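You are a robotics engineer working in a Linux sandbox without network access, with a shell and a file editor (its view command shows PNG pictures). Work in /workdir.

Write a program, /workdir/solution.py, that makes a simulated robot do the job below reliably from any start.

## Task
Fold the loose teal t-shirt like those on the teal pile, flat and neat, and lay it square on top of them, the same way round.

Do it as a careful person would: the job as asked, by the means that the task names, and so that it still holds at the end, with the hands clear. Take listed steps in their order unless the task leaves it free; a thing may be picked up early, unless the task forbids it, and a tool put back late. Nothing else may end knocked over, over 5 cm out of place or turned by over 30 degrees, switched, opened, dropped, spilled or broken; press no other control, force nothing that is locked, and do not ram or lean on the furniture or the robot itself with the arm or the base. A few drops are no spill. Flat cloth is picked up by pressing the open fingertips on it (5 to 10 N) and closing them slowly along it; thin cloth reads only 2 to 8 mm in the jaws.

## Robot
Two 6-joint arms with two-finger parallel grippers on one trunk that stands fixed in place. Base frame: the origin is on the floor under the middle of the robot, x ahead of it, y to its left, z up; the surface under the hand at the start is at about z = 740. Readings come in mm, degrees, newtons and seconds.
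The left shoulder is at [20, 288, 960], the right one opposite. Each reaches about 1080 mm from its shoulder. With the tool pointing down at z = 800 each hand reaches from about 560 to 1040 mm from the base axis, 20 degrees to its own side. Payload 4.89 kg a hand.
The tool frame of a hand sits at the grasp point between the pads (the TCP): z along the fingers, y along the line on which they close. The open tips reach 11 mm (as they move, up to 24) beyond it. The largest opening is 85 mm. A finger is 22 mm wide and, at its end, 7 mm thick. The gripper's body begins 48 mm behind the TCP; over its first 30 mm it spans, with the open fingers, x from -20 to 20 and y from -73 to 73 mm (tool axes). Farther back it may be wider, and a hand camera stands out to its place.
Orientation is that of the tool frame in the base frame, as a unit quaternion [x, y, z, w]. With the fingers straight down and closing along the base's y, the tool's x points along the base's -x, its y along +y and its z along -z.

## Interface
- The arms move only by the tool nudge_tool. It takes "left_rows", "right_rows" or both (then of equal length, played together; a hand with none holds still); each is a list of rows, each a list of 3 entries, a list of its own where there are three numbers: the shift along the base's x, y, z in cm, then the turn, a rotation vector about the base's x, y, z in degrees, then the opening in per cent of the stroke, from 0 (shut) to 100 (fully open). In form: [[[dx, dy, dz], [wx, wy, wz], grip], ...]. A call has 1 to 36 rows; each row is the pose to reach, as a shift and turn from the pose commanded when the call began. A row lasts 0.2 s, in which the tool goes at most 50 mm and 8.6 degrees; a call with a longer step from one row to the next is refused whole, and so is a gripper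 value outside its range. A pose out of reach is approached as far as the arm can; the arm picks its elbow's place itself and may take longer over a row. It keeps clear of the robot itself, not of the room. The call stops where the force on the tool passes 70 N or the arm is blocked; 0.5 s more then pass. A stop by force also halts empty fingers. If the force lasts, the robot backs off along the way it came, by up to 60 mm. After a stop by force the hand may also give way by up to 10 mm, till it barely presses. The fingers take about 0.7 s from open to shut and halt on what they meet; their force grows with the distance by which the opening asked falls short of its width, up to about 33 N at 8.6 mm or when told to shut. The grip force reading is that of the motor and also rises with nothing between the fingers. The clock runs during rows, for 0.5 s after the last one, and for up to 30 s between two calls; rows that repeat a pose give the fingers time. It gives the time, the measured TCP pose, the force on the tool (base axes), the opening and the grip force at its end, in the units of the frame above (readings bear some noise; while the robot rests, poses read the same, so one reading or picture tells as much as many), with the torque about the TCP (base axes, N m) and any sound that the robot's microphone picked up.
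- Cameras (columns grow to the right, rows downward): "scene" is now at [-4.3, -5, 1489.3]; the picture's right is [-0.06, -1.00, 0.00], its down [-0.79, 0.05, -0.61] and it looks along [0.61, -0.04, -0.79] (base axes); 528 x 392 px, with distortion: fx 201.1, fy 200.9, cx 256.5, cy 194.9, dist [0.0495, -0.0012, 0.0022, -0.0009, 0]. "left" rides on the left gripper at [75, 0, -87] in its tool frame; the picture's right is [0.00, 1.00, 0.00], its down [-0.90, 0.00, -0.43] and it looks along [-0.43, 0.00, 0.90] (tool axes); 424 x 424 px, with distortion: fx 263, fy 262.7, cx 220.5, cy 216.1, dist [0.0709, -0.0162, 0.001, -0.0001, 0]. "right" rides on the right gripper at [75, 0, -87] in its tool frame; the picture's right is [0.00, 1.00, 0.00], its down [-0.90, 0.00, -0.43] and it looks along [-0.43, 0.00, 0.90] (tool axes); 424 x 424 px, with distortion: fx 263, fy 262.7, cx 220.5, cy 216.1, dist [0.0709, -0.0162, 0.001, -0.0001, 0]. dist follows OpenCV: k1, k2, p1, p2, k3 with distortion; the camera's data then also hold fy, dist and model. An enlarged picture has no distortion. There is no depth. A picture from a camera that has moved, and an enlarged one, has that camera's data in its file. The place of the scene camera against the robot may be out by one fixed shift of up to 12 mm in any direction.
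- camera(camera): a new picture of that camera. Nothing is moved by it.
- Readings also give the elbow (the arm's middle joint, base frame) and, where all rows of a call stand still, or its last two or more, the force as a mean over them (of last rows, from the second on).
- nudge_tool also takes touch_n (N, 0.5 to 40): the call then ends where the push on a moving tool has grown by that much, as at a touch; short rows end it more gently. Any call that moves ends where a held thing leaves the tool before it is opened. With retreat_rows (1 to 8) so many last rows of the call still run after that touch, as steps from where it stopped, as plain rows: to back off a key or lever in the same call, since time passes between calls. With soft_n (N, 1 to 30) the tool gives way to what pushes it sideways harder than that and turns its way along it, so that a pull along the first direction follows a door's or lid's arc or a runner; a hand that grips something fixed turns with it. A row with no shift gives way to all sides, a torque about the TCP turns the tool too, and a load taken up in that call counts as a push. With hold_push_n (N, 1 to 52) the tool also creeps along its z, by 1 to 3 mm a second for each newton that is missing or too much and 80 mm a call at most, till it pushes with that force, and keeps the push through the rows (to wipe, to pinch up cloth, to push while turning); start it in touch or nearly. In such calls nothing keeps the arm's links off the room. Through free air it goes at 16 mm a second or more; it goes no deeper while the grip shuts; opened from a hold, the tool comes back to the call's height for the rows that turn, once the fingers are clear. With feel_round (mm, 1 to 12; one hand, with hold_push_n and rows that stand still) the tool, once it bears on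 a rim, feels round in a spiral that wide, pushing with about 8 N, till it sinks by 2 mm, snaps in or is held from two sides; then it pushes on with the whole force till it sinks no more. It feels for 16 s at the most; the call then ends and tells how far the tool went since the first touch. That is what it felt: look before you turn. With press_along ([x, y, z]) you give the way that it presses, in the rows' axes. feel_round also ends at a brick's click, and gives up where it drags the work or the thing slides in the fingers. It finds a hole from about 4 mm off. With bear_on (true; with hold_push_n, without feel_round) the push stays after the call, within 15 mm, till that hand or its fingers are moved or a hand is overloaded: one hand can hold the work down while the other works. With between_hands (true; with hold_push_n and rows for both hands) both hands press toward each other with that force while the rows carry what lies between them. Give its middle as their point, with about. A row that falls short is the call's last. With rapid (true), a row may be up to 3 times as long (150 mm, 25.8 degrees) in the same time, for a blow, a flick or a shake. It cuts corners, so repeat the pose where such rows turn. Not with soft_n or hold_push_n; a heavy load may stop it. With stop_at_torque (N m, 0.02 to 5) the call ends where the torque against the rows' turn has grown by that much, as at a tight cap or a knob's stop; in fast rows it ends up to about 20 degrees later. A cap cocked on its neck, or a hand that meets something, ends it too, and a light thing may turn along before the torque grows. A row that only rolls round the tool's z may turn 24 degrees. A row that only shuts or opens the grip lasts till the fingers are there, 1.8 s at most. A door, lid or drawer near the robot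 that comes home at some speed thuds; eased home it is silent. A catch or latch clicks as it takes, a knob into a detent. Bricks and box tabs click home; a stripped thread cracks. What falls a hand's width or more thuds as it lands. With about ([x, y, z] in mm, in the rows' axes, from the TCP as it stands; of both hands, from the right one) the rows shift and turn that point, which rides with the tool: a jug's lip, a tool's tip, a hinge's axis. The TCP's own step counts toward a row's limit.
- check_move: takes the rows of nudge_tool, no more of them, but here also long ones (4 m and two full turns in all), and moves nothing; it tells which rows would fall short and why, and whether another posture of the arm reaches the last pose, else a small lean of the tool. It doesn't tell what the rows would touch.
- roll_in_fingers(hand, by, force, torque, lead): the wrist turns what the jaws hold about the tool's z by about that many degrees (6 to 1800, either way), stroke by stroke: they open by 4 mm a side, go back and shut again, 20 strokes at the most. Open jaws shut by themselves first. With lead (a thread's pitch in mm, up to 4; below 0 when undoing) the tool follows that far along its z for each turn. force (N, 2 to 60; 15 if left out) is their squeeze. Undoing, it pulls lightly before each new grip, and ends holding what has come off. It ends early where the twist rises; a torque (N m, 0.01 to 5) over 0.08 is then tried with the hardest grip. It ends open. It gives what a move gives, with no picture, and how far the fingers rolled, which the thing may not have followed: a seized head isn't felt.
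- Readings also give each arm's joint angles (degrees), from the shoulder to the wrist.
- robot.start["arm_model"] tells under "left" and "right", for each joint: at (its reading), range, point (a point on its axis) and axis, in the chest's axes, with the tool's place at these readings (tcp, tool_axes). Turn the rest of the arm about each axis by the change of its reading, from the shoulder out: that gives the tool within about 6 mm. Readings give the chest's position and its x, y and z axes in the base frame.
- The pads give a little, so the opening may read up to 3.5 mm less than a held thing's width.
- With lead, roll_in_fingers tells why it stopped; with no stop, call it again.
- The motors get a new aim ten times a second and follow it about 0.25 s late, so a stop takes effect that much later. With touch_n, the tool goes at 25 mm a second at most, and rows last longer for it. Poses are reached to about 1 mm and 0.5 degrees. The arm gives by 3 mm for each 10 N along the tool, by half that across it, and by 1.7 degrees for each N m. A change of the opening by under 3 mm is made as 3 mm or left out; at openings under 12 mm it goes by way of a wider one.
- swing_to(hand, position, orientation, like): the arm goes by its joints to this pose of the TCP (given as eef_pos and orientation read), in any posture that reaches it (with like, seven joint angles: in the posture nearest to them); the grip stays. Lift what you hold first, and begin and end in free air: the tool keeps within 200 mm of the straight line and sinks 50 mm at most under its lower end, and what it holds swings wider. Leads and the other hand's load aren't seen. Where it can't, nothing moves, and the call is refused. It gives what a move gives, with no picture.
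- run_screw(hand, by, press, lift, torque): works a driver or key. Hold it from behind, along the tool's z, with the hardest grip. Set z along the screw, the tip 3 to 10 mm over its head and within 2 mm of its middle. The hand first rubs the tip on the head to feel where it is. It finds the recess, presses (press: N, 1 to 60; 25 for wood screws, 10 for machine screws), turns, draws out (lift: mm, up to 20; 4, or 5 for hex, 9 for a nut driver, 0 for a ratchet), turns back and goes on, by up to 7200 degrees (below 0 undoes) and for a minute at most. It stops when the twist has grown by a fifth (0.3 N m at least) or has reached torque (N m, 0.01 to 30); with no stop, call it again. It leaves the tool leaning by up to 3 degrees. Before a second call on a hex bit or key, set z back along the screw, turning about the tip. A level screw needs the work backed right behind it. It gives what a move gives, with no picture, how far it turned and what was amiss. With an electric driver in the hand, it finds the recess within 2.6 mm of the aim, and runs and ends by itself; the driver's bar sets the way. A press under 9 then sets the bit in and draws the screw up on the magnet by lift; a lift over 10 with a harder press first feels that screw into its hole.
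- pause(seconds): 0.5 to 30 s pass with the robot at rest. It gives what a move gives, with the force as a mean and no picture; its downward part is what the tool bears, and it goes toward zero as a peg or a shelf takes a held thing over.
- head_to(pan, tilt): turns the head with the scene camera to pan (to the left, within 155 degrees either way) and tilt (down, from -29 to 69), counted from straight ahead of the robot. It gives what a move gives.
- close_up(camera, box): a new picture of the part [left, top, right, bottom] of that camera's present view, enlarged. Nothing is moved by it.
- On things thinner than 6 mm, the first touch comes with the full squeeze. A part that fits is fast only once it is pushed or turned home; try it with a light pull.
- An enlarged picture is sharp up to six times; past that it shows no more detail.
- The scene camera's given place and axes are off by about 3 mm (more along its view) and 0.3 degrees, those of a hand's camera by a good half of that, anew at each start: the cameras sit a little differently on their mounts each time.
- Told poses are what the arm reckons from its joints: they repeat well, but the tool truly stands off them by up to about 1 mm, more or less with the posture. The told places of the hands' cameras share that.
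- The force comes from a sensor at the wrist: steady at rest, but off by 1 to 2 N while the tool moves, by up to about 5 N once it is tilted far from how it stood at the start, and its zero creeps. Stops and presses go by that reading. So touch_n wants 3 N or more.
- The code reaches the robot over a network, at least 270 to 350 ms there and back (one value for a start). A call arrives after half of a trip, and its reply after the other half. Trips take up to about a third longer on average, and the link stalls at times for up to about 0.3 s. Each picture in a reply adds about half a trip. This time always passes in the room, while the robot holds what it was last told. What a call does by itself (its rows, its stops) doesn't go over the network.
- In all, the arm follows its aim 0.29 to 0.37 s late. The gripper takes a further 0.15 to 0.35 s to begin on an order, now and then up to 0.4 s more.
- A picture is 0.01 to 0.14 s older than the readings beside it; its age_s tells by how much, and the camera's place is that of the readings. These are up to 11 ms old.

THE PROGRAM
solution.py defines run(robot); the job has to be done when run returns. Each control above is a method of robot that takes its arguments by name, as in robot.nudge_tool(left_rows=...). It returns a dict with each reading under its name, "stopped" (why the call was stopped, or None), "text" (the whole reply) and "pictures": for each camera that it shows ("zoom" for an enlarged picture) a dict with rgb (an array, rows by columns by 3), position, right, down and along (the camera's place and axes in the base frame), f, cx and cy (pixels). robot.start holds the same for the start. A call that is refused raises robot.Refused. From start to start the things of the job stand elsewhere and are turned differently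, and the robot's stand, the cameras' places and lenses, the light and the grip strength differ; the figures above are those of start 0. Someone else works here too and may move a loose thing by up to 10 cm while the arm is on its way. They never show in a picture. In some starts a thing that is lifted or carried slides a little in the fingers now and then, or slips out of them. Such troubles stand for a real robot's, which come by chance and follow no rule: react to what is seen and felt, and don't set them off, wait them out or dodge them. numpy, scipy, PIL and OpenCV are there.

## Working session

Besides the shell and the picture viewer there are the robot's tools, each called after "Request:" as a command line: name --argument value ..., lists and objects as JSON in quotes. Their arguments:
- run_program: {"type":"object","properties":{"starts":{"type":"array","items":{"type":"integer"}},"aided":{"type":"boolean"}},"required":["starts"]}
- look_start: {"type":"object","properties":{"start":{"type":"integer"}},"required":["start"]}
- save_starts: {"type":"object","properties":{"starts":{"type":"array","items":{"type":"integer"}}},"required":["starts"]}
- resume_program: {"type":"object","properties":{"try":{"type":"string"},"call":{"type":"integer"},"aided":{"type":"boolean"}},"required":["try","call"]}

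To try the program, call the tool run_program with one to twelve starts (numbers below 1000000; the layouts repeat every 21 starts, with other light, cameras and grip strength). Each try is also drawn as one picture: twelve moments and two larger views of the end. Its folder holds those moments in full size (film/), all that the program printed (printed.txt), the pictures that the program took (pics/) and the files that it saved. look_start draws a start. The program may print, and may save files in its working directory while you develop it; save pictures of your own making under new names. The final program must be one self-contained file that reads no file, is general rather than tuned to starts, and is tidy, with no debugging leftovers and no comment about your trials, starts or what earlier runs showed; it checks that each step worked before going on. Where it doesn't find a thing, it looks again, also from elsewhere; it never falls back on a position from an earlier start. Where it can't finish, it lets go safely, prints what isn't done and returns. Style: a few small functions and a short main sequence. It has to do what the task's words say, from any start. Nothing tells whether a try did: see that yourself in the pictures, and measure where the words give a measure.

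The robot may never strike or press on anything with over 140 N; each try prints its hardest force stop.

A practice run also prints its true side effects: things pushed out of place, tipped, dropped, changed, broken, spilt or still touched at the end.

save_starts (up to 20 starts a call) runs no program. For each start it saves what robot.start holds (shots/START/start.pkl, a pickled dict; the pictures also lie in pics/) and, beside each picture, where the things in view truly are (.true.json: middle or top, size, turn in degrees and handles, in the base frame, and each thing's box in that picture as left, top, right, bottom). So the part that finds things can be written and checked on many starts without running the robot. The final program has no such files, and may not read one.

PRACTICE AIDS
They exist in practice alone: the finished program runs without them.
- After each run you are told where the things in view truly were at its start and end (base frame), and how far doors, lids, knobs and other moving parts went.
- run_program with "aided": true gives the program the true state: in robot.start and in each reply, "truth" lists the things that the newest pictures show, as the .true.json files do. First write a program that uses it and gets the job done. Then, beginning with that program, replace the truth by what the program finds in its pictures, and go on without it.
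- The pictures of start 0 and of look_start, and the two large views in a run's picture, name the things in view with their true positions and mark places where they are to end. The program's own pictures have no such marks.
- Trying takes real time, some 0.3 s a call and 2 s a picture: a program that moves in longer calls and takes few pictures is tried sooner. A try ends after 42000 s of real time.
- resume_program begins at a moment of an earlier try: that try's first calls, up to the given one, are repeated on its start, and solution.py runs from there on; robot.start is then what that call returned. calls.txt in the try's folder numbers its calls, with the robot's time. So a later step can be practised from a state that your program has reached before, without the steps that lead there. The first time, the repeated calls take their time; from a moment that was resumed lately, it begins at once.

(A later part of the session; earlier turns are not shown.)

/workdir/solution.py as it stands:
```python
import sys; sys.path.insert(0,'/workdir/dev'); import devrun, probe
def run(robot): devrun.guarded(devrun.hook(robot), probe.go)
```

```bash
cd /workdir/dev && cp final_v18.py ../solution.py && cat build.py && cat m.sh && wc -l core.py && sed -n 1,420p core.py
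```

```text
"""build.py [rec]: core.py without its trace hook -> /workdir/solution.py (rec: with a recorder of the replies appended)"""
import ast,sys,re
src=open('/workdir/dev/core.py').read(); lines=src.split('\n'); drop=set()
for n in ast.walk(ast.parse(src)):
    if isinstance(n,ast.FunctionDef) and n.name=='trace': drop|=set(range(n.lineno-1,n.end_lineno+2))
    if isinstance(n,ast.Expr) and isinstance(n.value,ast.Call) and getattr(n.value.func,'id','')=='trace': drop|=set(range(n.lineno-1,n.end_lineno))
out='\n'.join(l for i,l in enumerate(lines) if i not in drop)
tree=ast.parse(out); assert 'trace' not in out
used={n.id for n in ast.walk(tree) if isinstance(n,ast.Name) and isinstance(n.ctx,ast.Load)}|{n.attr for n in ast.walk(tree) if isinstance(n,ast.Attribute)}
for f in ast.walk(tree):
    if isinstance(f,ast.FunctionDef):
        st={n.id for n in ast.walk(f) if isinstance(n,ast.Name) and isinstance(n.ctx,ast.Store)}|{a.arg for a in f.args.args}
        ld={n.id for n in ast.walk(f) if isinstance(n,ast.Name) and isinstance(n.ctx,ast.Load)}
        if st-ld-{'_'}: print('unused in',f.name,st-ld-{'_'})
        if f.name not in used and f.name not in('run','__init__'): print('unused function',f.name)
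for n in tree.body:
    if isinstance(n,ast.Assign):
        for t in ast.walk(n):
            if isinstance(t,ast.Name) and isinstance(t.ctx,ast.Store) and t.id not in used: print('unused global',t.id)
open('/workdir/dev/final.py','w').write(out)
if 'rec' in sys.argv:
    out+='''

_run = run


def run(robot):
    import pickle
    file = open("replies.pkl", "wb")

    class Recorder:
        start, Refused = robot.start, robot.Refused

        def __getattr__(self, name):
            def call(**arguments):
                try:
                    reply = getattr(robot, name)(**arguments)
                except robot.Refused as refusal:
                    pickle.dump((name, arguments, str(refusal)), file)
                    raise
                pickle.dump((name, arguments, dict(reply)), file)
                file.flush()
                return reply
            return call

    pickle.dump(dict(robot.start), file)
    _run(Recorder())
    file.close()
'''
open('/workdir/solution.py','w').write(out); print(len(out.split('\n')),'lines, longest',max(map(len,out.split('\n'))))
(python mock.py 0 1 2 3 4 5 6 7 8 9 > /tmp/m1.txt 2>&1 &  python mock.py 10 11 12 13 14 15 16 17 18 19 > /tmp/m2.txt 2>&1; wait); cat /tmp/m1.txt /tmp/m2.txt
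1346 core.py
"""Unfold the loose t-shirt, fold it like those on the pile and lay it on top of them.

Lengths are in mm and angles in degrees, in the robot's base frame. A hand's pose is the
vector [x, y, z, lean toward x, lean toward y, yaw, opening].
"""
from collections import namedtuple
from contextlib import suppress
from functools import partial
from itertools import product

import cv2
import numpy as np
from scipy import ndimage
from scipy.spatial import cKDTree
from scipy.spatial.transform import Rotation

SIDE = {"left": 1, "right": -1}
OTHER = {"left": "right", "right": "left"}
DOWN = Rotation.from_quat([0, 1, 0, 0])
STROKE = 85.0
GRIP_DEPTH = 18.0
EMPTY = 1.0
TABLE_Z = 740.0
PILE_Z, STACK_Z = TABLE_Z + 37, TABLE_Z + 57
CELL = 2.5
ATTEMPTS, PATIENCE = 8, 750

# The shirt's pattern: (along, across), along counted from the collar toward the hem.
LENGTH, HALF_BODY = 700.0, 232.0
CUFF = np.array([190.0, 365.0])
HALF_OUTLINE = np.array([[30, 0], [26, 45], [12, 77], [26, 91], [69, 210], CUFF, [309, 283], [289, 240], [LENGTH, HALF_BODY]])
OUTLINE = np.vstack([HALF_OUTLINE, HALF_OUTLINE[:0:-1] * [1, -1]])
FOLD, CROSS_FOLD = 129.0, 399.0
SHOULDER_HOLD, HEM_HOLD, CORNER_HOLD = np.array([[53, 126], [LENGTH - 19, 150], [LENGTH - 16, HALF_BODY - 25]])
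HANG = CUFF[1] + FOLD + 52

# A folded shirt: (along, across), along counted from its middle toward the collar.
HALF_FOLDED = np.array([[153, 0], [155, 45], [168, 72], [152, 90], [146, 138], [-179, 138]])
FOLDED = np.vstack([HALF_FOLDED, HALF_FOLDED[:0:-1] * [1, -1]])
PILE_SIZE, PRINT_WIDTH = np.array([372.0, 286.0]), 178.0
NARROW_HOLD, WIDE_HOLD, HOLD_DEPTH = 138.0, 146.0, 20.0
CARRY_Z, RELEASE_Z = PILE_Z + 369, PILE_Z + 26

Table = namedtuple("Table", "near far right left")


class Trouble(Exception):
    """A step did not work."""


class Slip(Trouble):
    """The cloth left a hand."""


def trace(*what, **data):
    pass


# ---------------------------------------------------------------- plane geometry

def unit(angle):
    return np.array([np.cos(np.radians(angle)), np.sin(np.radians(angle))])


def bearing(vector):
    return np.degrees(np.arctan2(vector[1], vector[0]))


def wrap(angle, period=360):
    return (angle + period / 2) % period - period / 2


def box(start, end, width):
    return np.array([[start, -width / 2], [end, -width / 2], [end, width / 2], [start, width / 2]])


class Frame(namedtuple("Frame", "origin angle")):
    """A place and direction on the table."""

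    @property
    def axes(self):
        return np.array([unit(self.angle), unit(self.angle + 90)])

    def world(self, points):
        return np.asarray(points) @ self.axes + self.origin

    def local(self, points):
        return (np.asarray(points) - self.origin) @ self.axes.T

    def moved(self, to, turn=0):
        return Frame(self.world(to), self.angle + turn)


def distance(frame, other):
    return np.linalg.norm(frame.origin - other.origin)


# ---------------------------------------------------------------- arm model

def pose(xy, z, lean=(0, 0), yaw=0, opening=0):
    return np.array([xy[0], xy[1], z, lean[0], lean[1], yaw, opening], float)


def rotation(poses):
    zero = np.zeros_like(poses[..., 0])
    lean = Rotation.from_rotvec(np.stack([poses[..., 4], -poses[..., 3], zero], -1), degrees=True)
    return lean * Rotation.from_rotvec(np.stack([zero, zero, poses[..., 5]], -1), degrees=True) * DOWN


def shoulder(hand):
    return np.array([60.0, 420.0 * SIDE[hand], 960.0])


def arm_shape(hand, poses):
    """For each pose: whether the joints reach it, and spheres (middles, radii) that cover the arm."""
    side, base, up = SIDE[hand], shoulder(hand), np.array([0, 0, 1.0])
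    tcp, gap = poses[:, :3], poses[:, 6:] / 2
    tx, ty, tz = np.moveaxis(rotation(poses).as_matrix(), -1, 0)
    wrist = tcp - 242 * tz
    out = wrist - base
    radius = np.hypot(out[:, 0], out[:, 1])
    heading = np.arctan2(out[:, 1], out[:, 0]) + side * np.arcsin(131 / np.maximum(radius, 131))
    ahead = np.stack([np.cos(heading), np.sin(heading), 0 * heading], -1)
    inward = side * np.cross(ahead, up)
    link = side * np.cross(inward, tz)
    bend = np.linalg.norm(link, axis=1)
    link /= np.maximum(bend, 1e-6)[:, None]
    forward, rise = ((out - 100 * link) * ahead).sum(1), (out - 100 * link)[:, 2]
    span = np.hypot(forward, rise)
    pitch = np.arctan2(forward, rise) - np.arccos(np.clip((span ** 2 + 425 ** 2 - 392 ** 2) / (850 * span), -1, 1))
    elbow = base + 425 * (np.sin(pitch)[:, None] * ahead + np.cos(pitch)[:, None] * up)
    roll = np.degrees(np.arctan2(-(ty * link).sum(1), -(tx * link).sum(1)))
    unwound = abs(roll - poses[:, 5] + np.degrees(heading)) < 120
    reached = (radius > 190) & (span > 170) & (span < 800) & (bend > 0.35) & (abs(roll) < 168) & unwound
    knuckle = wrist - 100 * link
    parts = [(base - 100 * up + 0 * tcp, base + 10 * up, 70, 3), (base + 60 * inward, base + 165 * inward, 74, 3),
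             (base + 138 * inward, elbow + 138 * inward, 58, 11), (elbow, elbow + 165 * inward, 74, 4),
             (elbow, knuckle - 127 * inward, 48, 11), (knuckle - 145 * inward, knuckle, 50, 5),
             (knuckle - 25 * link, wrist, 50, 4), (wrist - 28 * tz, tcp - 90 * tz, 47, 6),
             (tcp - 97 * tz + 45 * tx, tcp - 100 * tz + 81 * tx, 24, 2)]
    for finger in (ty, -ty):
        parts += [(tcp - 70 * tz + (40 + 0.35 * gap) * finger, tcp - 38 * tz + (16 + gap) * finger, 21, 3),
                  (tcp - 20 * tz + (6 + gap) * finger, tcp + (8 - gap / 4) * tz + (4 + gap) * finger, 14, 3)]
    middles = [a + (b - a) * t for a, b, _, count in parts for t in np.linspace(0, 1, count)]
    return reached, np.stack(middles, 1), np.array([r for _, _, r, count in parts for _ in range(count)], float)


def least_gap(middles, radii, others, other_radii):
    square = (middles ** 2).sum(-1)[:, :, None] + (others ** 2).sum(-1)[:, None] - 2 * middles @ others.transpose(0, 2, 1)
    return (np.sqrt(np.maximum(square, 0)) - radii[:, None] - other_radii).min((1, 2))


def allowed(hand, poses, table):
    """Which poses the arm reaches while clear of the table, of what stands around it and of the head on its post."""
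    reached, middles, radii = arm_shape(hand, poses)
    x, y, z = np.moveaxis(middles, -1, 0)
    over_table = (x + radii > table.near) & (radii > 22) & (radii < 60)
    hits = over_table & (z - radii < TABLE_Z + 18)
    hits |= over_table & (y + radii > table.left + 110) & (z - radii < np.where(x > table.near + 380, 1060, 810))
    hits |= (y - radii < table.right + 12) | (x + radii > table.far - 15)
    post = np.where(z + radii > 1410, 110, 55)
    hits |= (np.hypot(x + 30, y) < radii + post) | ((x - radii < 205) & (z - radii < 790))
    return reached & ~hits.any(1) & (least_gap(middles[:, :12], radii[:12], middles[:, 32:], radii[32:]) > 35)


def arm_gap(hand, poses, other_pose):
    """For each pose, the free distance to the other arm."""
    return least_gap(*arm_shape(hand, poses)[1:], *arm_shape(OTHER[hand], other_pose[None])[1:])


LEANS = np.array([tilt * unit(way) for tilt in range(6, 98, 6) for way in range(0, 360, 20)])


def leaned(hand, wanted, table, other_pose=None, beyond=0):
    """The pose with the least extra lean that brings the TCP, or a point beyond it, to the place; or None."""
    for extra in (np.zeros((1, 2)), LEANS[:72], LEANS[72:]):
        poses = np.tile(wanted, (len(extra), 1))
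        poses[:, 3:5] += extra
        poses[:, :3] -= rotation(poses).apply([0, 0, beyond])
        poses = poses[allowed(hand, poses, table)]
        if len(poses) and other_pose is not None:
            poses = poses[arm_gap(hand, poses, other_pose) > 25]
        if len(poses):
            return poses[0]
    return None


def grip_point(hand_pose):
    return hand_pose[:3] + rotation(hand_pose).apply([0, 0, GRIP_DEPTH])


def steps_between(start, goal, speed):
    """Rows of poses that lead both hands in a straight line from their start to their goal."""
    count = int(np.ceil(max(max(np.linalg.norm((goal[h] - start[h])[:3]) / (0.2 * speed), np.linalg.norm((goal[h] - start[h])[3:6]) / 8,
                                np.degrees((rotation(goal[h]) * rotation(start[h]).inv()).magnitude()) / 7.5, 1) for h in SIDE)))
    return [{h: start[h] + (goal[h] - start[h]) * i / count for h in SIDE} for i in range(1, count + 1)]


def tip_reach(opening):
    """How far the fingertips stand beyond the TCP."""
    return 24 - 57 * (1 - np.sqrt(1 - (max(opening / 2 - 5, 0) / 57) ** 2))


# ---------------------------------------------------------------- robot

class Rig:
    """The robot, moved by absolute poses, with what it knows of the table and of where the pile is and belongs."""

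    def __init__(self, robot):
        self.robot = robot
        self.readings = dict(robot.start)
        self.holding = set()
        self.poses = {hand: pose((0, 0), 0, opening=self.width(hand)) for hand in SIDE}
        self.note(robot.start)
        self.table = find_table(Sight(robot.start["pictures"]["scene"], self.poses))
        self.pile = self.home = self.pile_under_shirt = None
        self.carried = False

    def width(self, hand):
        return self.readings[hand + "_gripper_width"]

    def note(self, reply):
        self.readings.update(reply)
        for hand, old in self.poses.items():
            turn = Rotation.from_quat(self.readings[hand + "_orientation"])
            along = turn.apply([0, 0, 1])
            lean = np.degrees(np.arccos(np.clip(-along[2], -1, 1))) * unit(bearing(along))
            place = self.readings[hand + "_eef_pos"]
            new = pose(place, place[2], lean, old[5], old[6])
            new[5] -= (rotation(new).inv() * turn).as_rotvec(degrees=True)[2]
            self.poses[hand] = new

    def shifted(self, hand, by=(0, 0, 0), opening=None):
        new = self.poses[hand].copy()
        new[:3] += by
        new[6] = new[6] if opening is None else opening
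        return new

    def plan(self, legs, speed):
        """Rows of poses along straight legs, leaning the tools where the arms need it."""
        rows, now = [], dict(self.poses)
        for leg in legs:
            start, goal = dict(now), {**now, **leg}
            for hand in leg:
                goal[hand] = self.fitted(hand, goal[hand])
            pieces = int(max(np.linalg.norm((goal[h] - start[h])[:3]) for h in leg) // 130) + 1
            for piece in range(1, pieces + 1):
                stop = {h: start[h] + (goal[h] - start[h]) * piece / pieces for h in SIDE}
                for hand in leg:
                    stop[hand] = self.fitted(hand, stop[hand], stop[OTHER[hand]])
                rows += steps_between(now, stop, speed)
                now = stop
        return rows

    def fitted(self, hand, wanted, other_pose=None, beyond=0):
        found = leaned(hand, wanted, self.table, other_pose, beyond)
        if found is None and other_pose is not None:
            found = leaned(hand, wanted, self.table, None, beyond)
        if found is None:
            raise Trouble(f"the {hand} hand cannot reach {wanted[:3].round()}")
        return found

    def send(self, rows, hands, **options):
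        """Send up to 36 rows of absolute poses to the arms; gives why they were stopped, if they were."""
        for hand in hands:
            now, path = self.poses[hand], np.array([row[hand] for row in rows])
            turns = (rotation(path) * rotation(now).inv()).as_rotvec(degrees=True)
            options[hand + "_rows"] = [[((p[:3] - now[:3]) / 10).tolist(), turn.tolist(), float(np.clip(100 * p[6] / STROKE, 0, 100))]
                                       for p, turn in zip(path, turns)]
        reply = self.robot.nudge_tool(**options)
        self.poses.update({hand: rows[-1][hand] for hand in hands})
        self.note(reply)
        trace("play", rig=self, reply=reply)
        stopped = reply["stopped"] or ""
        slipped = "left the tool" in stopped
        lost = {hand for hand in self.holding if self.width(hand) < (1.4 if slipped and hand + " hand" in stopped else EMPTY)}
        self.holding -= lost
        if lost:
            raise Slip(f"the cloth slipped from the {' and '.join(sorted(lost))} hand")
        return "" if slipped else stopped

    def play(self, rows, hands, slack):
        """Go through any number of rows, passing over a few that fall short; the last is repeated and may stay off by a slack."""
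        skips = 0
        while rows:
            batch, rows = rows[:36], rows[36:]
            stopped = self.send(batch, hands)
            errors = [max(np.linalg.norm((self.poses[h] - row[h])[:6]) for h in hands) for row in batch]
            if errors[-1] > (slack if skips and not rows and not stopped else 15):
                rows, skips = (batch[np.argmin(errors) + 1:] + rows) or batch[-1:], skips + 1
                if stopped or skips > 6:
                    raise Trouble(f"a move was cut short ({stopped or 'out of reach'})")
                rows = steps_between(self.poses, rows[0], 235) + rows[1:]

    def move(self, *legs, speed=235, rest=0, slack=15):
        """Go through legs, each a dict of goal poses by hand, and then rest for some rows."""
        rows = self.plan(legs, speed)
        self.play(rows + rows[-1:] * rest, [h for h in SIDE if any(h in leg for leg in legs)], slack)

    def feel(self, leg, force):
        """Go slowly along a short leg till the push or pull has grown by a force."""
        self.send(self.plan([leg], 25)[:36], list(leg), touch_n=force)

    def shut(self, hands, press=None, least=EMPTY):
        """Close the fingers on cloth, pressing them on the table meanwhile if asked."""
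        shares = (1, 0) if press else (0,)
        rows = [{h: self.shifted(h, opening=self.poses[h][6] * share) for h in hands} for share in shares]
        self.send(rows, hands, **({"hold_push_n": press, "press_along": [0, 0, -1]} if press else {}))
        self.holding |= {hand for hand in hands if self.width(hand) >= least}
        return self.holding >= set(hands)

    def picture(self, camera):
        picture = self.robot.camera(camera=camera)["pictures"][camera]
        return Sight(picture, self.poses)


# ---------------------------------------------------------------- seeing

def project(picture, points):
    """Pixel columns and rows of points; far outside the picture for those behind the camera."""
    axes = np.array([picture["right"], picture["down"], picture["along"]], np.float32)
    x, y, depth = np.moveaxis((np.float32(points) - np.float32(picture["position"])) @ axes.T, -1, 0)
    x, y = x / np.maximum(depth, 1), y / np.maximum(depth, 1)
    k1, k2, p1, p2, _ = (float(k) for k in picture.get("dist", np.zeros(5)))
    r2 = np.minimum(x * x + y * y, 4)
    scale = 1 + k1 * r2 + k2 * r2 * r2
    column = picture["f"] * (x * scale + 2 * p1 * x * y + p2 * (r2 + 2 * x * x)) + picture["cx"]
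    row = picture.get("fy", picture["f"]) * (y * scale + p1 * (r2 + 2 * y * y) + 2 * p2 * x * y) + picture["cy"]
    return np.float32(np.where(depth > 1, column, -99)), np.float32(row)


def robot_mask(picture, poses):
    """The pixels that the arms may cover."""
    height, width = picture["rgb"].shape[:2]
    columns, rows = np.meshgrid(np.arange(1.5, width, 4), np.arange(1.5, height, 4))
    x, y = (columns - picture["cx"]) / picture["f"], (rows - picture["cy"]) / picture["f"]
    k1, k2 = picture.get("dist", np.zeros(5))[:2]
    scale = 1
    for _ in range(3):
        r2 = (x * x + y * y) / scale ** 2
        scale = 1 + k1 * r2 + k2 * r2 * r2
    rays = np.stack([x, y, scale], -1) @ np.array([picture["right"], picture["down"], picture["along"]])
    rays = np.float32(rays / np.linalg.norm(rays, axis=-1, keepdims=True))
    covered = np.zeros(x.shape, bool)
    for hand in SIDE:
        _, middles, radii = arm_shape(hand, poses[hand][None])
        offsets = middles[0] - picture["position"]
        square = (offsets ** 2).sum(1) - radii ** 2
        outside = square > 500
        covered |= (rays @ np.float32(offsets[outside].T) > np.sqrt(square[outside])).any(-1)
    return cv2.resize(np.uint8(covered) * 255, (width, height)) > 40


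class Sight:
    """A picture sorted into teal cloth (1), other things (-1) and what the arms hide (0)."""

    def __init__(self, picture, poses):
        self.picture = picture
        red, green, blue = cv2.split(np.log(cv2.GaussianBlur(np.float32(picture["rgb"]), (0, 0), 0.8) + 3))
        free = ~robot_mask(picture, poses)
        teal = (green - red - 0.8 * abs(blue - green - 0.03) > 0.2) & free
        teal = cv2.morphologyEx(np.uint8(teal), cv2.MORPH_OPEN, np.ones((3, 3), np.uint8))
        cloth = ndimage.binary_fill_holes(cv2.morphologyEx(teal, cv2.MORPH_CLOSE, np.ones((5, 5), np.uint8)))
        self.cloth = np.float32(np.where(cloth, 1, -1) * free)
        self.warmth = np.float32(np.where(free, red - blue, np.nan))
        self.orange = np.float32(cloth & free) * np.minimum(red - green, (red - blue) / 1.8)
        self.cream = np.float32(cloth & free & (abs(red - green) < 0.2) & (green > np.median(green[teal > 0]) + 0.45)
                                if teal.any() else teal)

    def at(self, layer, points):
        """The layer's values at a grid of points."""
        return cv2.remap(getattr(self, layer), *project(self.picture, points), cv2.INTER_LINEAR)


def largest(mask):
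    """The largest connected piece of a mask."""
    labels = ndimage.label(mask, np.ones((3,) * mask.ndim))[0]
    return labels == np.bincount(labels.ravel(), minlength=2)[1:].argmax() + 1


def area(mask):
    """The area of a mask on a plan, in cm2."""
    return mask.sum() * CELL ** 2 / 100


def grid(xs, ys, z):
    return np.stack(np.broadcast_arrays(np.float32(xs)[:, None], np.float32(ys)[None], np.float32(z)), -1)


def find_table(sight):
    """The rectangle along whose sides the wood's warm colour changes most."""
    xs, ys = np.arange(100, 1400, 5), np.arange(-1300, 900, 5)
    points = grid(xs, ys, TABLE_Z)
    warmth = np.where(sight.at("cloth", points) < -0.99, sight.at("warmth", points), np.nan)
    along_x = np.nan_to_num(np.clip(np.roll(warmth, 2, 0) - np.roll(warmth, -2, 0), -0.5, 0.5))
    along_y = np.nan_to_num(np.clip(np.roll(warmth, 2, 1) - np.roll(warmth, -2, 1), -0.5, 0.5))
    far, near, sides = along_x.cumsum(1), abs(ndimage.uniform_filter1d(along_x, 9, 1)).cumsum(1), along_y.cumsum(0)
    best = (0, None)
    for depth in range(140, 149, 2):
        ends = near[:-depth] + far[depth:]
        side = sides[depth:] - sides[:-depth]
        for width in range(238, 250, 2):
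            score = ends[:, width:] - ends[:, :-width] + side[:, width:] - side[:, :-width] - 0.6 * width
            i, j = np.unravel_index(score.argmax(), score.shape)
            if best[1] is None or score[i, j] > best[0]:
                best = (score[i, j], Table(xs[i], xs[i + depth], ys[j], ys[j + width]))
    trace("table", best)
    return best[1]


class Plan:
    """What some pictures show on a level plane over the table."""

    def __init__(self, sights, table, z, agree=False):
        self.corner = np.array([table.near - 100.0, table.right - 20.0])
        self.points = grid(np.arange(self.corner[0], table.far + 60, CELL),
                           np.arange(self.corner[1], table.left + 130, CELL), z)
        self.sights = sights
        votes = np.array([sight.at("cloth", self.points) for sight in sights])
        nearness = np.array([((self.points - np.float32(s.picture["position"])) ** 2).sum(-1) / 1e5 for s in sights]) ** -4
```

```bash
cd /workdir/dev && sed -n 420,900p core.py
```

```text
        nearness = np.array([((self.points - np.float32(s.picture["position"])) ** 2).sum(-1) / 1e5 for s in sights]) ** -4
        self.weights = abs(votes) * nearness + 1e-12
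        self.weights /= self.weights.sum(0)
        vote = (votes * self.weights).sum(0)
        self.bare = (votes < -0.3).any(0) if agree else vote < -0.05
        self.cloth = (vote > 0.05) & ~self.bare

    def spots(self, layer, least=0.5):
        """Where a colour of the print shows."""
        return sum(s.at(layer, self.points) * w for s, w in zip(self.sights, self.weights)) > least

    def places(self, mask):
        return np.argwhere(mask) * CELL + self.corner

    def inside(self, polygon, margin=0):
        cells = np.int32(np.round((np.asarray(polygon) - self.corner)[:, ::-1] / CELL))
        mask = cv2.fillPoly(np.zeros(self.cloth.shape, np.uint8), [cells], 1)
        if margin:
            cv2.polylines(mask, [cells], True, int(margin > 0), int(2 * abs(margin) / CELL))
        return mask > 0

    def leave_out(self, polygon, margin):
        """Forget the cloth within a polygon, and all but the largest piece outside it."""
        self.cloth = largest(self.cloth & ~self.inside(polygon, margin))
        return self

    def rim(self):
        """Where the cloth is seen to end."""
        return self.cloth & ~ndimage.binary_erosion(self.cloth) & ndimage.binary_dilation(self.bare, iterations=2)

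    def edge(self):
        return self.places(self.rim())

    def fit(self, outline, frame, scales=(60, 40, 25, 15, 10, 8), edge=None):
        """Move a frame till the outline, given in that frame, lies on the cloth's edge."""
        samples, normals = [], []
        for a, b in zip(outline, np.roll(outline, -1, 0)):
            count = int(np.linalg.norm(b - a) // 3) + 1
            samples += list(np.linspace(a, b, count, endpoint=False))
            normals += [unit(bearing(b - a) + 90)] * count
        samples, normals, edge = np.array(samples), np.array(normals), self.edge() if edge is None else edge
        tree, middle = cKDTree(samples), samples.mean(0)
        for scale in np.repeat(scales, 3):
            seen = frame.local(edge)
            off, nearest = tree.query(seen)
            normal, arm = normals[nearest], seen - middle
            slopes = np.c_[normal, (arm[:, 0] * normal[:, 1] - arm[:, 1] * normal[:, 0]) / 200]
            weighted = slopes.T / (1 + (off / scale) ** 2) ** 2
            step = np.linalg.solve(weighted @ slopes + np.eye(3), weighted @ ((seen - samples[nearest]) * normal).sum(1))
            frame = Frame(frame.world(middle + step[:2]), frame.angle + np.degrees(step[2] / 200))
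            frame = Frame(frame.world(-middle), frame.angle)
        return frame

    def rim_along(self, polygon, margin):
        """Where the cloth is seen to end close to a polygon's sides."""
        return self.places(self.rim() & self.inside(polygon, margin) & ~self.inside(polygon, -margin))

    def misfit(self, polygon, margin):
        """The area of cloth well outside a polygon and of bare ground well inside it."""
        return area(self.cloth & ~self.inside(polygon, margin) | self.bare & self.inside(polygon, -margin))


def find_prints(plan):
    """For each print that shows whole, the frame of a folded shirt that bears it."""
    labels = ndimage.label(ndimage.binary_closing(plan.spots("orange", 0.27), iterations=3))[0]
    cream, found = plan.places(plan.spots("cream")), []
    for label in np.flatnonzero(np.bincount(labels.ravel())[1:] * CELL ** 2 > 3500) + 1:
        field = plan.places(ndimage.binary_fill_holes(labels == label))
        middle = field.mean(0)
        up = np.linalg.eigh(np.cov(field.T))[1][:, 0]
        around = cream[np.linalg.norm(cream - middle, axis=1) < 140] - middle
        up = up if (around @ up).sum() < 0 else -up
        found.append(Frame(middle + 18 * up, bearing(up)))
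    return found


def print_near(plan, expected, radius):
    """The frame of a folded shirt whose print shows within a radius of where it is expected, or None."""
    return next((frame for frame in find_prints(plan) if distance(frame, expected) < radius), None)


def print_width(plan, shirt):
    """How wide a folded shirt's print looks; a pleat makes it narrower."""
    along, across = shirt.local(plan.places(plan.spots("cream"))).T
    across = across[(abs(along - 10) < 50) & (abs(across) < 110)]
    return np.ptp(np.percentile(across, [2, 98])) if len(across) else 0


def find_pile(plan, expected):
    """The pile's frame (at its middle, pointing to the collar), near the expected one if there is one; or None."""
    best = (0.5, None)
    for guess in find_prints(plan):
        if not expected or distance(guess, expected) < 160:
            frame = plan.fit(FOLDED, guess, (20, 12, 8, 5))
            share = len(plan.rim_along(frame.world(FOLDED), 14)) * CELL / (2 * PILE_SIZE.sum())
            trace("pile", guess, frame, share)
            if share > best[0]:
                best = (share, frame)
    return best[1]


def corner_near(plan, point, inset):
    """Where to pinch the cloth's corner at a point, and the bearing from the corner into the cloth."""
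    cloth = plan.places(plan.cloth)
    inward = bearing(cloth[np.linalg.norm(cloth - point, axis=1) < 50].mean(0) - point)
    return point + inset * unit(inward), inward


def find_tip(plan, pile, expected=None):
    """The point of a heap that sticks out most on the side facing the robot, with room for the fingers beside the pile."""
    depth = ndimage.distance_transform_edt(~plan.bare) * plan.cloth * CELL
    beyond = ndimage.distance_transform_edt(depth < min(32, depth.max() * 0.9)) * CELL
    places = plan.edge()
    score = (beyond - 500 * plan.inside(pile.world(FOLDED), 55))[plan.rim()] - 0.4 * places[:, 0]
    if expected is not None:
        score -= 0.25 * np.maximum(np.linalg.norm(places - expected, axis=1) - 100, 0)
    best = (score > score.max() - 6) & (np.linalg.norm(places - places[score.argmax()], axis=1) < 40)
    return places[best].mean(0)


def find_lowest(sights, top):
    """Where to take the lowest corner of the cloth that hangs from a point, or None."""
    offsets, heights = np.arange(-150, 151, 5), np.arange(PILE_Z + 20, top[2] - 250, 5)
    points = np.array([grid(top[0] + offsets, top[1] + offsets, z) for z in heights])
    votes = np.array([sight.at("cloth", points.reshape(len(heights), -1, 3)) for sight in sights])
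    solid = ((votes > 0.3).sum(0) >= 2) & (votes > -0.3).all(0)
    cloth = points[largest(solid.reshape(points.shape[:3]))]
    if not len(cloth):
        return None
    bottom = cloth[cloth[:, 2] < cloth[:, 2].min() + 6]
    lowest = bottom[np.linalg.norm(bottom - bottom.mean(0), axis=1).argmin()]
    around = cloth[np.linalg.norm(cloth - lowest, axis=1) < 25].mean(0)
    return np.array([*(lowest[:2] + around[:2]) / 2, bottom[:, 2].mean() + 20], float)


def upright_view(sight, poses):
    """The cloth on the upright plane through both hands: 5 mm a cell, downward and from the left hand to the right."""
    left, right = poses["left"][:3], poses["right"][:3]
    line = np.linspace(left, right, int(np.linalg.norm(right - left) / 5))
    drop = np.arange(0, min(left[2], right[2]) - TABLE_Z, 5)
    return sight.at("cloth", line - drop[:, None, None] * [0, 0, 1])


# ---------------------------------------------------------------- basic acts

def parked(*hands):
    return {hand: pose((440, 400 * SIDE[hand]), 1150, opening=STROKE) for hand in hands}


def lifted(rig, hands, z):
    """The leg that takes hands straight up to a height, unless they are above it."""
    return {hand: rig.shifted(hand, (0, 0, max(0, z - rig.poses[hand][2]))) for hand in hands}


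def viewpoint(hand, target, z=1200):
    """A pose from which the hand's camera looks down at a place on the table."""
    base = shoulder(hand)[:2]
    out = np.asarray(target) - [50, 0] - base
    xy = base + unit(bearing(out)) * np.clip(np.linalg.norm(out), 360, 690 + 0.5 * (1200 - z))
    lean = np.degrees(np.arctan((target - xy + [75, 0]) / (z + 87 - TABLE_Z))) - [12, 0]
    return pose(xy, z, lean, 0, STROKE)


def look(rig, targets, z=1200, first=()):
    """Pictures from the given hands, each brought over its target."""
    rig.move(*first, {hand: viewpoint(hand, target, z) for hand, target in targets.items()}, slack=80)
    return [rig.picture(hand) for hand in targets]


def shirt_plan(rig, sights, height, margin=12):
    """The loose shirt as the pictures show it beside the pile, taken to lie at a height over the table."""
    plan = Plan(sights, rig.table, TABLE_Z + height).leave_out(rig.pile.world(FOLDED), margin)
    if area(plan.cloth) < 25 or plan.rim().sum() < 20:
        raise Trouble("the loose shirt is not in sight")
    return plan


def mirrored(yaw, line):
    """The yaw that a pinched ridge of cloth has once it is turned over a fold line."""
    return yaw - 2 * wrap(yaw - line.angle - 90, 180)


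def pinch_poses(table, hand, xy, yaw, opening, surface=TABLE_Z + 3, slack=30, tilt=0, flips=(0, 180), toe=(0, 0), over=None):
    """Poses with both fingertips on a place, closing across the yaw and leaning along it; the nearest to the wish first.

    The toe is a small lean toward the cloth, which keeps the outer finger on the table beside a thick edge.
    If the cloth is to be carried over a fold line, the wrist must be able to follow it to the other side.
    """
    tilts, turns, flips = (v.ravel() for v in np.meshgrid(range(-48, 49, 6), range(-slack, slack + 1, 10), flips))
    heading = bearing(xy - shoulder(hand)[:2])
    yaws = heading + wrap(yaw + turns + flips - heading)
    ways, closing, reach = unit(yaws).T, unit(yaws + 90).T, tip_reach(opening)
    leans = ways * tilts[:, None] + closing * (closing @ toe)[:, None]
    cosines, sines = unit(tilts)
    poses = np.c_[xy - reach * np.sin(np.radians(leans)), surface + reach * cosines + 11 * abs(sines),
                  leans, yaws, np.full(len(yaws), opening)]
    poses = poses[np.argsort(abs(tilts - tilt) + 0.6 * abs(turns) + 0.05 * abs(yaws))]
    if over:
        onward = bearing(over.world(over.local(xy) * [-1, 1]) - shoulder(hand)[:2])
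        poses = poses[abs(mirrored(poses[:, 5], over) - onward - 12 * SIDE[hand]) < 155]
    return poses[allowed(hand, poses, table) & allowed(hand, poses + [0, 0, 70, 0, 0, 0, 0], table)]


def plan_pinch(rig, places, **wishes):
    """A pinching pose for each hand's place, with the arms clear of each other; a wish may be given by hand."""
    choices = {hand: rig.poses[hand][None] for hand in SIDE}
    for hand, place in places.items():
        own = {name: wish[hand] if isinstance(wish, dict) else wish for name, wish in wishes.items()}
        choices[hand] = pinch_poses(rig.table, hand, place, **own)
    first, second = sorted(SIDE, key=lambda hand: len(choices[hand]))
    for chosen in choices[first][:40]:
        clear = choices[second][arm_gap(second, choices[second], chosen) > 25]
        if len(clear):
            return {hand: chosen if hand == first else clear[0] for hand in places}
    raise Trouble("the shirt cannot be reached where it is to be pinched")


def raised(poses, by, opening=None):
    return {hand: np.r_[p[:2], p[2] + by, p[3:6], p[6] if opening is None else opening] for hand, p in poses.items()}


def pinch(rig, poses, above=60, press=7, least=EMPTY):
    """Press the open fingertips on the cloth and close them; tell whether all the hands caught enough."""
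    rig.move(raised(poses, above), raised(poses, 14), raised(poses, 1))
    if rig.shut(list(poses), press, least):
        return True
    rig.holding -= set(poses)
    rig.move(raised(poses, 4), rest=3)
    rig.move(raised(poses, 60))
    return False


def let_go(rig, hands, opening=28):
    """Open the hands; gives the leg that takes them back and up."""
    rig.holding -= set(hands)
    rig.move({hand: rig.shifted(hand, opening=opening) for hand in hands})
    return {hand: rig.shifted(hand, rotation(rig.poses[hand]).apply([0, 0, -50]) + [0, 0, 25]) for hand in hands}


# ---------------------------------------------------------------- opening the shirt out

def free_middle(rig):
    """The y nearest to the robot's middle about which the shirt's length finds room beside the pile."""
    return max(rig.pile.world(FOLDED)[:, 1].max() + 14 + LENGTH / 2, min(0, rig.table.left - LENGTH / 2))


def front_line(rig):
    """The x up to which the shirt is laid toward the robot; far to the right, the left arm needs room to pass the right one."""
    return max(rig.table.near + 22, 340, 310 - 0.6 * free_middle(rig))


def survey(rig):
    """Look the table over and note where the pile is; gives the loose shirt's plan, or None if it lies on the pile."""
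    table = rig.table
    for shift in (0, -110, 110):
        x = (table.near + table.far) / 2 + shift
        sights = look(rig, {"left": (x, table.left - 380), "right": (x, table.right + 340 + shift / 2)}, 1230)
        rig.pile = find_pile(Plan(sights, table, PILE_Z), rig.pile) or rig.pile
        if rig.pile:
            plan = Plan(sights, table, TABLE_Z + 15, agree=True).leave_out(rig.pile.world(FOLDED), 20)
            trace("survey", area(plan.cloth), plan=plan)
            if area(plan.cloth) > 150:
                return plan
            if rig.carried:
                return None
    raise Trouble("the loose shirt is not in sight" if rig.pile else "the pile is not in sight")


def take_tip(rig, plan):
    """Pinch the part of the loose shirt that sticks out most, with the left hand if it gets there."""
    tip, inset = find_tip(plan, rig.pile), 7
    for attempt in range(6):
        hand = "left" if len(pinch_poses(rig.table, "left", tip, 0, 50, slack=90)) > 10 else "right"
        rig.move({**parked(OTHER[hand]), hand: viewpoint(hand, tip + [30, 0], 1000)})
        plan = shirt_plan(rig, [rig.picture(hand)], 8, 20)
        expected, tip = tip, find_tip(plan, rig.pile, tip)
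        place, inward = corner_near(plan, tip, inset)
        poses = pinch_poses(rig.table, hand, place, inward, 50, slack=90)
        trace("tip", expected, tip, plan=plan, marks=[expected, tip])
        if np.linalg.norm(tip - expected) < 110 + 60 * attempt and len(poses):
            if pinch(rig, plan_pinch(rig, {hand: place}, yaw=inward, opening=50, slack=90), above=130):
                return
            inset += 6
    raise Trouble("the loose shirt could not be picked up")


def hanging_pose(rig, hand):
    """As high as the hand gets over a part of the table that both hands reach."""
    xy = np.array([np.clip(rig.table.near + 200, 600, 680), min(0, rig.table.left - 150)])
    out = xy - shoulder(hand)[:2]
    z = 1060 + np.sqrt(790 ** 2 - (np.sqrt(out @ out - 131 ** 2) - 242) ** 2)
    heading = bearing(out) + 10 * SIDE[hand]
    return pose(xy, z, 90 * unit(heading), heading)


def take_lowest(rig, holder):
    """Let the shirt hang from one hand and take its lowest corner with the other, once that has come to rest."""
    hand, top = OTHER[holder], hanging_pose(rig, holder)
    side = SIDE[hand]
    heading = bearing(top[:2] - shoulder(hand)[:2]) - 12 * side

    def facing(point, away, around=0):
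        turned = heading - side * around / 2
        return pose(point[:2] - away * unit(heading - side * around), point[2], 75 * unit(turned), turned, STROKE)

    def watching(point):
        views = np.array([facing(point, away, around) for away, around in ((230, 42), (220, 28), (200, 14), (180, 0))])
        return views[allowed(hand, views, rig.table).argmax()]

    guess, first, misses = top[:3] + [*20 * unit(top[5]), -720], [lifted(rig, [holder], 1000)], 0
    for attempt in range(7):
        top[5] = hanging_pose(rig, holder)[5] + 35 * SIDE[holder] * ((misses + attempt // 3) % 4)
        rig.move(*first, {holder: top, hand: watching(guess)}, rest=8)
        sights, first = [rig.picture("scene"), rig.picture(hand)], []
        rough = find_lowest(sights, top)
        if rough is None:
            guess[2] = top[2] - (570, 430, 720)[attempt % 3]
            continue
        guess[2] = rough[2]
        rig.move({hand: facing(rough, 130)})
        corner = find_lowest(sights + [rig.picture(hand)], top)
        trace("lowest", rough, corner, truth=True)
        if corner is None or np.linalg.norm(corner - rough) > 50 + 15 * attempt:
            continue
        rig.move({hand: facing(corner, 80)}, {hand: facing(corner, -2 - 12 * (misses % 2))}, speed=160)
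        if rig.shut([hand]):
            trace("took", shoot=[hand], rig=rig, truth=True)
            return
        rig.move({hand: facing(corner, 0)}, {hand: facing(corner, 150)})
        misses += 1
    raise Trouble("the lowest corner of the shirt could not be taken")


def spread_poses(x, middle, span, z, tilt=30):
    return {hand: pose((x, middle + side * span / 2), z, tilt * unit(-50 * side), -50 * side) for hand, side in SIDE.items()}


def hem_hand_of(rig):
    """The hand at the hem and how deep the free sleeve hangs, if the hands hold a hem corner and the opposite cuff."""
    cloth = largest(upright_view(rig.picture("scene"), rig.poses) > 0)
    depths = 5 * (cloth * np.arange(len(cloth))[:, None]).max(0)
    beside, middle = {"left": depths[14:30].mean(), "right": depths[-30:-14].mean()}, np.array_split(depths, 3)[1]
    trace("diagonal", depths[::8], cloth.sum() / 4, beside, middle.mean(), truth=True)
    if middle.mean() < 40:
        rig.holding = {max(beside, key=beside.get)}
        raise Slip("the shirt hangs from one hand only")
    hem_hand = "left" if depths.argmax() < len(depths) / 2 else "right"
    if middle.mean() < 290 or beside[hem_hand] > min(120, beside[OTHER[hem_hand]] - 15):
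        return None
    return hem_hand, depths.max()


def hands_apart(rig):
    return np.linalg.norm((rig.poses["left"] - rig.poses["right"])[:3])


def stretch_out(rig):
    """Bring both hands level over the far part of the table and draw the cloth between them taut."""
    span = hands_apart(rig) + 10
    rig.move(spread_poses(front_line(rig) + 490, min(free_middle(rig) / 2, rig.table.left - span / 2), span, 1330))
    rig.feel({hand: rig.shifted(hand, (0, 45 * side, 0)) for hand, side in SIDE.items()}, 3.5)


def hand_over(rig, holder):
    """Leave the shirt hanging from the other hand."""
    span, top = hands_apart(rig), hanging_pose(rig, OTHER[holder])
    level = spread_poses(top[0], top[1], 0.8 * span, 1370, 60)
    under = level[holder].copy()
    under[:3] = top[:3] + np.array([0, 0.42 * SIDE[holder], -0.72]) * span
    rig.move(level, {OTHER[holder]: top, holder: under})
    let_go(rig, [holder], STROKE)
    rig.move(rig.poses, rest=10)


def take_off_pile(rig):
    """Lift a badly laid shirt off the pile, by a shoulder if that can be had, and pass it to the left hand."""
    rig.move(parked("left"))
    for place in ([125, -105], [125, 105], [70, 0], [-60, 0]):
        poses = pinch_poses(rig.table, "right", rig.pile.world(place), rig.pile.angle, 40, PILE_Z + 8, slack=90)
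        if len(poses) and pinch(rig, {"right": poses[0]}, above=90):
            take_lowest(rig, "right")
            hand_over(rig, "right")
            return
    raise Trouble("the shirt could not be taken off the pile")


def pick_up(rig):
    """Find the pile and the shirt, and take the shirt in one hand."""
    plan, rig.pile_under_shirt = survey(rig), None
    rig.note(rig.robot.head_to(pan=float(bearing([700, free_middle(rig) / 2])), tilt=38))
    if plan:
        take_tip(rig, plan)
    else:
        take_off_pile(rig)


def hold_diagonally(rig, holder):
    """Pass the shirt from hand to hand till they hold a hem corner and the opposite cuff; gives what hem_hand_of does."""
    for attempt in range(4):
        if attempt:
            hand_over(rig, holder)
            holder = OTHER[holder]
        take_lowest(rig, holder)
        trace("span", hands_apart(rig))
        if hands_apart(rig) > 630:
            stretch_out(rig)
            held = hem_hand_of(rig)
            if held:
                return held
    raise Trouble("the shirt did not open out")


def take_shoulder(rig, hem_hand, depth):
    """Lay the hanging sleeve on the table and move the hand at the cuff over to its shoulder; tell whether it holds there."""
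    hand, side = OTHER[hem_hand], SIDE[hem_hand]
    x, y = rig.poses[hem_hand][:2]
    laid = spread_poses(front_line(rig) + 10, (y + rig.poses[hand][1]) / 2, hands_apart(rig) - 30, 845, 0)
    rig.move(raised(rig.poses, min(depth, 410) - 495), laid)
    cuff = np.array([x - 30, y - 200 * side])
    first = [let_go(rig, [hand], STROKE)]
    for attempt in range(3):
        plan = shirt_plan(rig, look(rig, {hand: cuff - [90, 170 * side]}, 1100, first), 4, 15)
        edge, limit = plan.edge(), cuff[0] - 230
        edge = edge[edge[:, 0] > limit]
        if len(edge) < 100:
            break
        cuff, first = edge[(edge @ unit(33 * side)).argmax()], []
        frame = plan.fit(OUTLINE, Frame(cuff, 133 * side).moved(-CUFF * [1, -side]), edge=edge)
        place = frame.world((SHOULDER_HOLD + [4 * attempt, 0]) * [1, -side])
        share = (plan.rim_along(frame.world(OUTLINE), 10)[:, 0] > limit).sum() / len(edge)
        trace("cuff", cuff - [x, y], frame, share, plan=plan, marks=[cuff, place], outline=frame.world(OUTLINE), truth=True)
        if share < 0.68:
            break
        if pinch(rig, plan_pinch(rig, {hand: place}, yaw=frame.angle, opening=40, slack=50)):
            return True
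    return False


def side_poses(rig, hem_hand, span, x, height, lean=0):
    """Poses that hold the shirt's side level and across the robot, over the free part of the table."""
    middle = free_middle(rig) + 19 * SIDE[hem_hand]
    return {hand: pose((x, middle + side * span / 2), TABLE_Z + height, (lean, 0), 90 * np.sign(rig.poses[hand][5] or 1))
            for hand, side in SIDE.items()}


def hang_by_side(rig, poses):
    """Lift the shirt by a shoulder and the hem and let it come to rest."""
    rig.move({hand: rig.shifted(hand, (0, -8 * side, 1020 - rig.poses[hand][2])) for hand, side in SIDE.items()}, poses, rest=3)
    trace("hanging", hands_apart(rig), shoot=["scene"], rig=rig, truth=True)


def lay_away(rig, hem_hand):
    """Spread the shirt, held by a shoulder and the hem corner, away from the robot; gives its frame."""
    side, held = SIDE[hem_hand], CORNER_HOLD - SHOULDER_HOLD
    hands_at = partial(side_poses, rig, hem_hand, np.linalg.norm(held) + 14)
    start = max(front_line(rig), 400)
    hang_by_side(rig, hands_at(start, HANG + 12))
    rig.move(hands_at(start, HANG - 80), hands_at(min(start + 440, rig.table.far - 60), 45), speed=200)
    frame = Frame(rig.poses[OTHER[hem_hand]][:2], side * (90 + bearing(held)))
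    return frame.moved(-SHOULDER_HOLD * [1, -side])


def take_hem(rig, hem_hand, frame):
    """Move the hand from the hem corner to the line on which that side is to be folded; tell whether it holds there."""
    far = -SIDE[hem_hand]
    crease = np.interp(OUTLINE[:, 0], *np.c_[SHOULDER_HOLD, CORNER_HOLD]) + 6
    outline = np.c_[OUTLINE[:, 0], far * np.minimum(OUTLINE[:, 1], crease)]
    first = [let_go(rig, [hem_hand])]
    for attempt in range(3):
        plan = shirt_plan(rig, look(rig, {hem_hand: frame.world([LENGTH - 200, -50 * far])}, first=first), 5)
        frame, first = plan.fit(outline, frame), []
        misfit = plan.misfit(frame.world(outline), 20)
        trace("spread", frame, misfit, plan=plan, outline=frame.world(outline), truth=True)
        if misfit > 400:
            break
        # If the hand held the hem short of its corner, the fold line lies further from the frame's middle.
        near_edge, far_edge = np.sort(far * sides_at(plan, frame, LENGTH - 70))
        across = far * max(HEM_HOLD[1], min(near_edge + HALF_BODY + HEM_HOLD[1] - 10, far_edge - 22))
        place = frame.world([ends_of_line(plan, frame, across)[1] - 19 - 4 * attempt, across])
        trace("hem", frame.local(place), [sides_at(plan, frame, a).round() for a in (400, 500, 600, 660)])
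        if pinch(rig, plan_pinch(rig, {hem_hand: place}, yaw=frame.angle, opening=48)):
```

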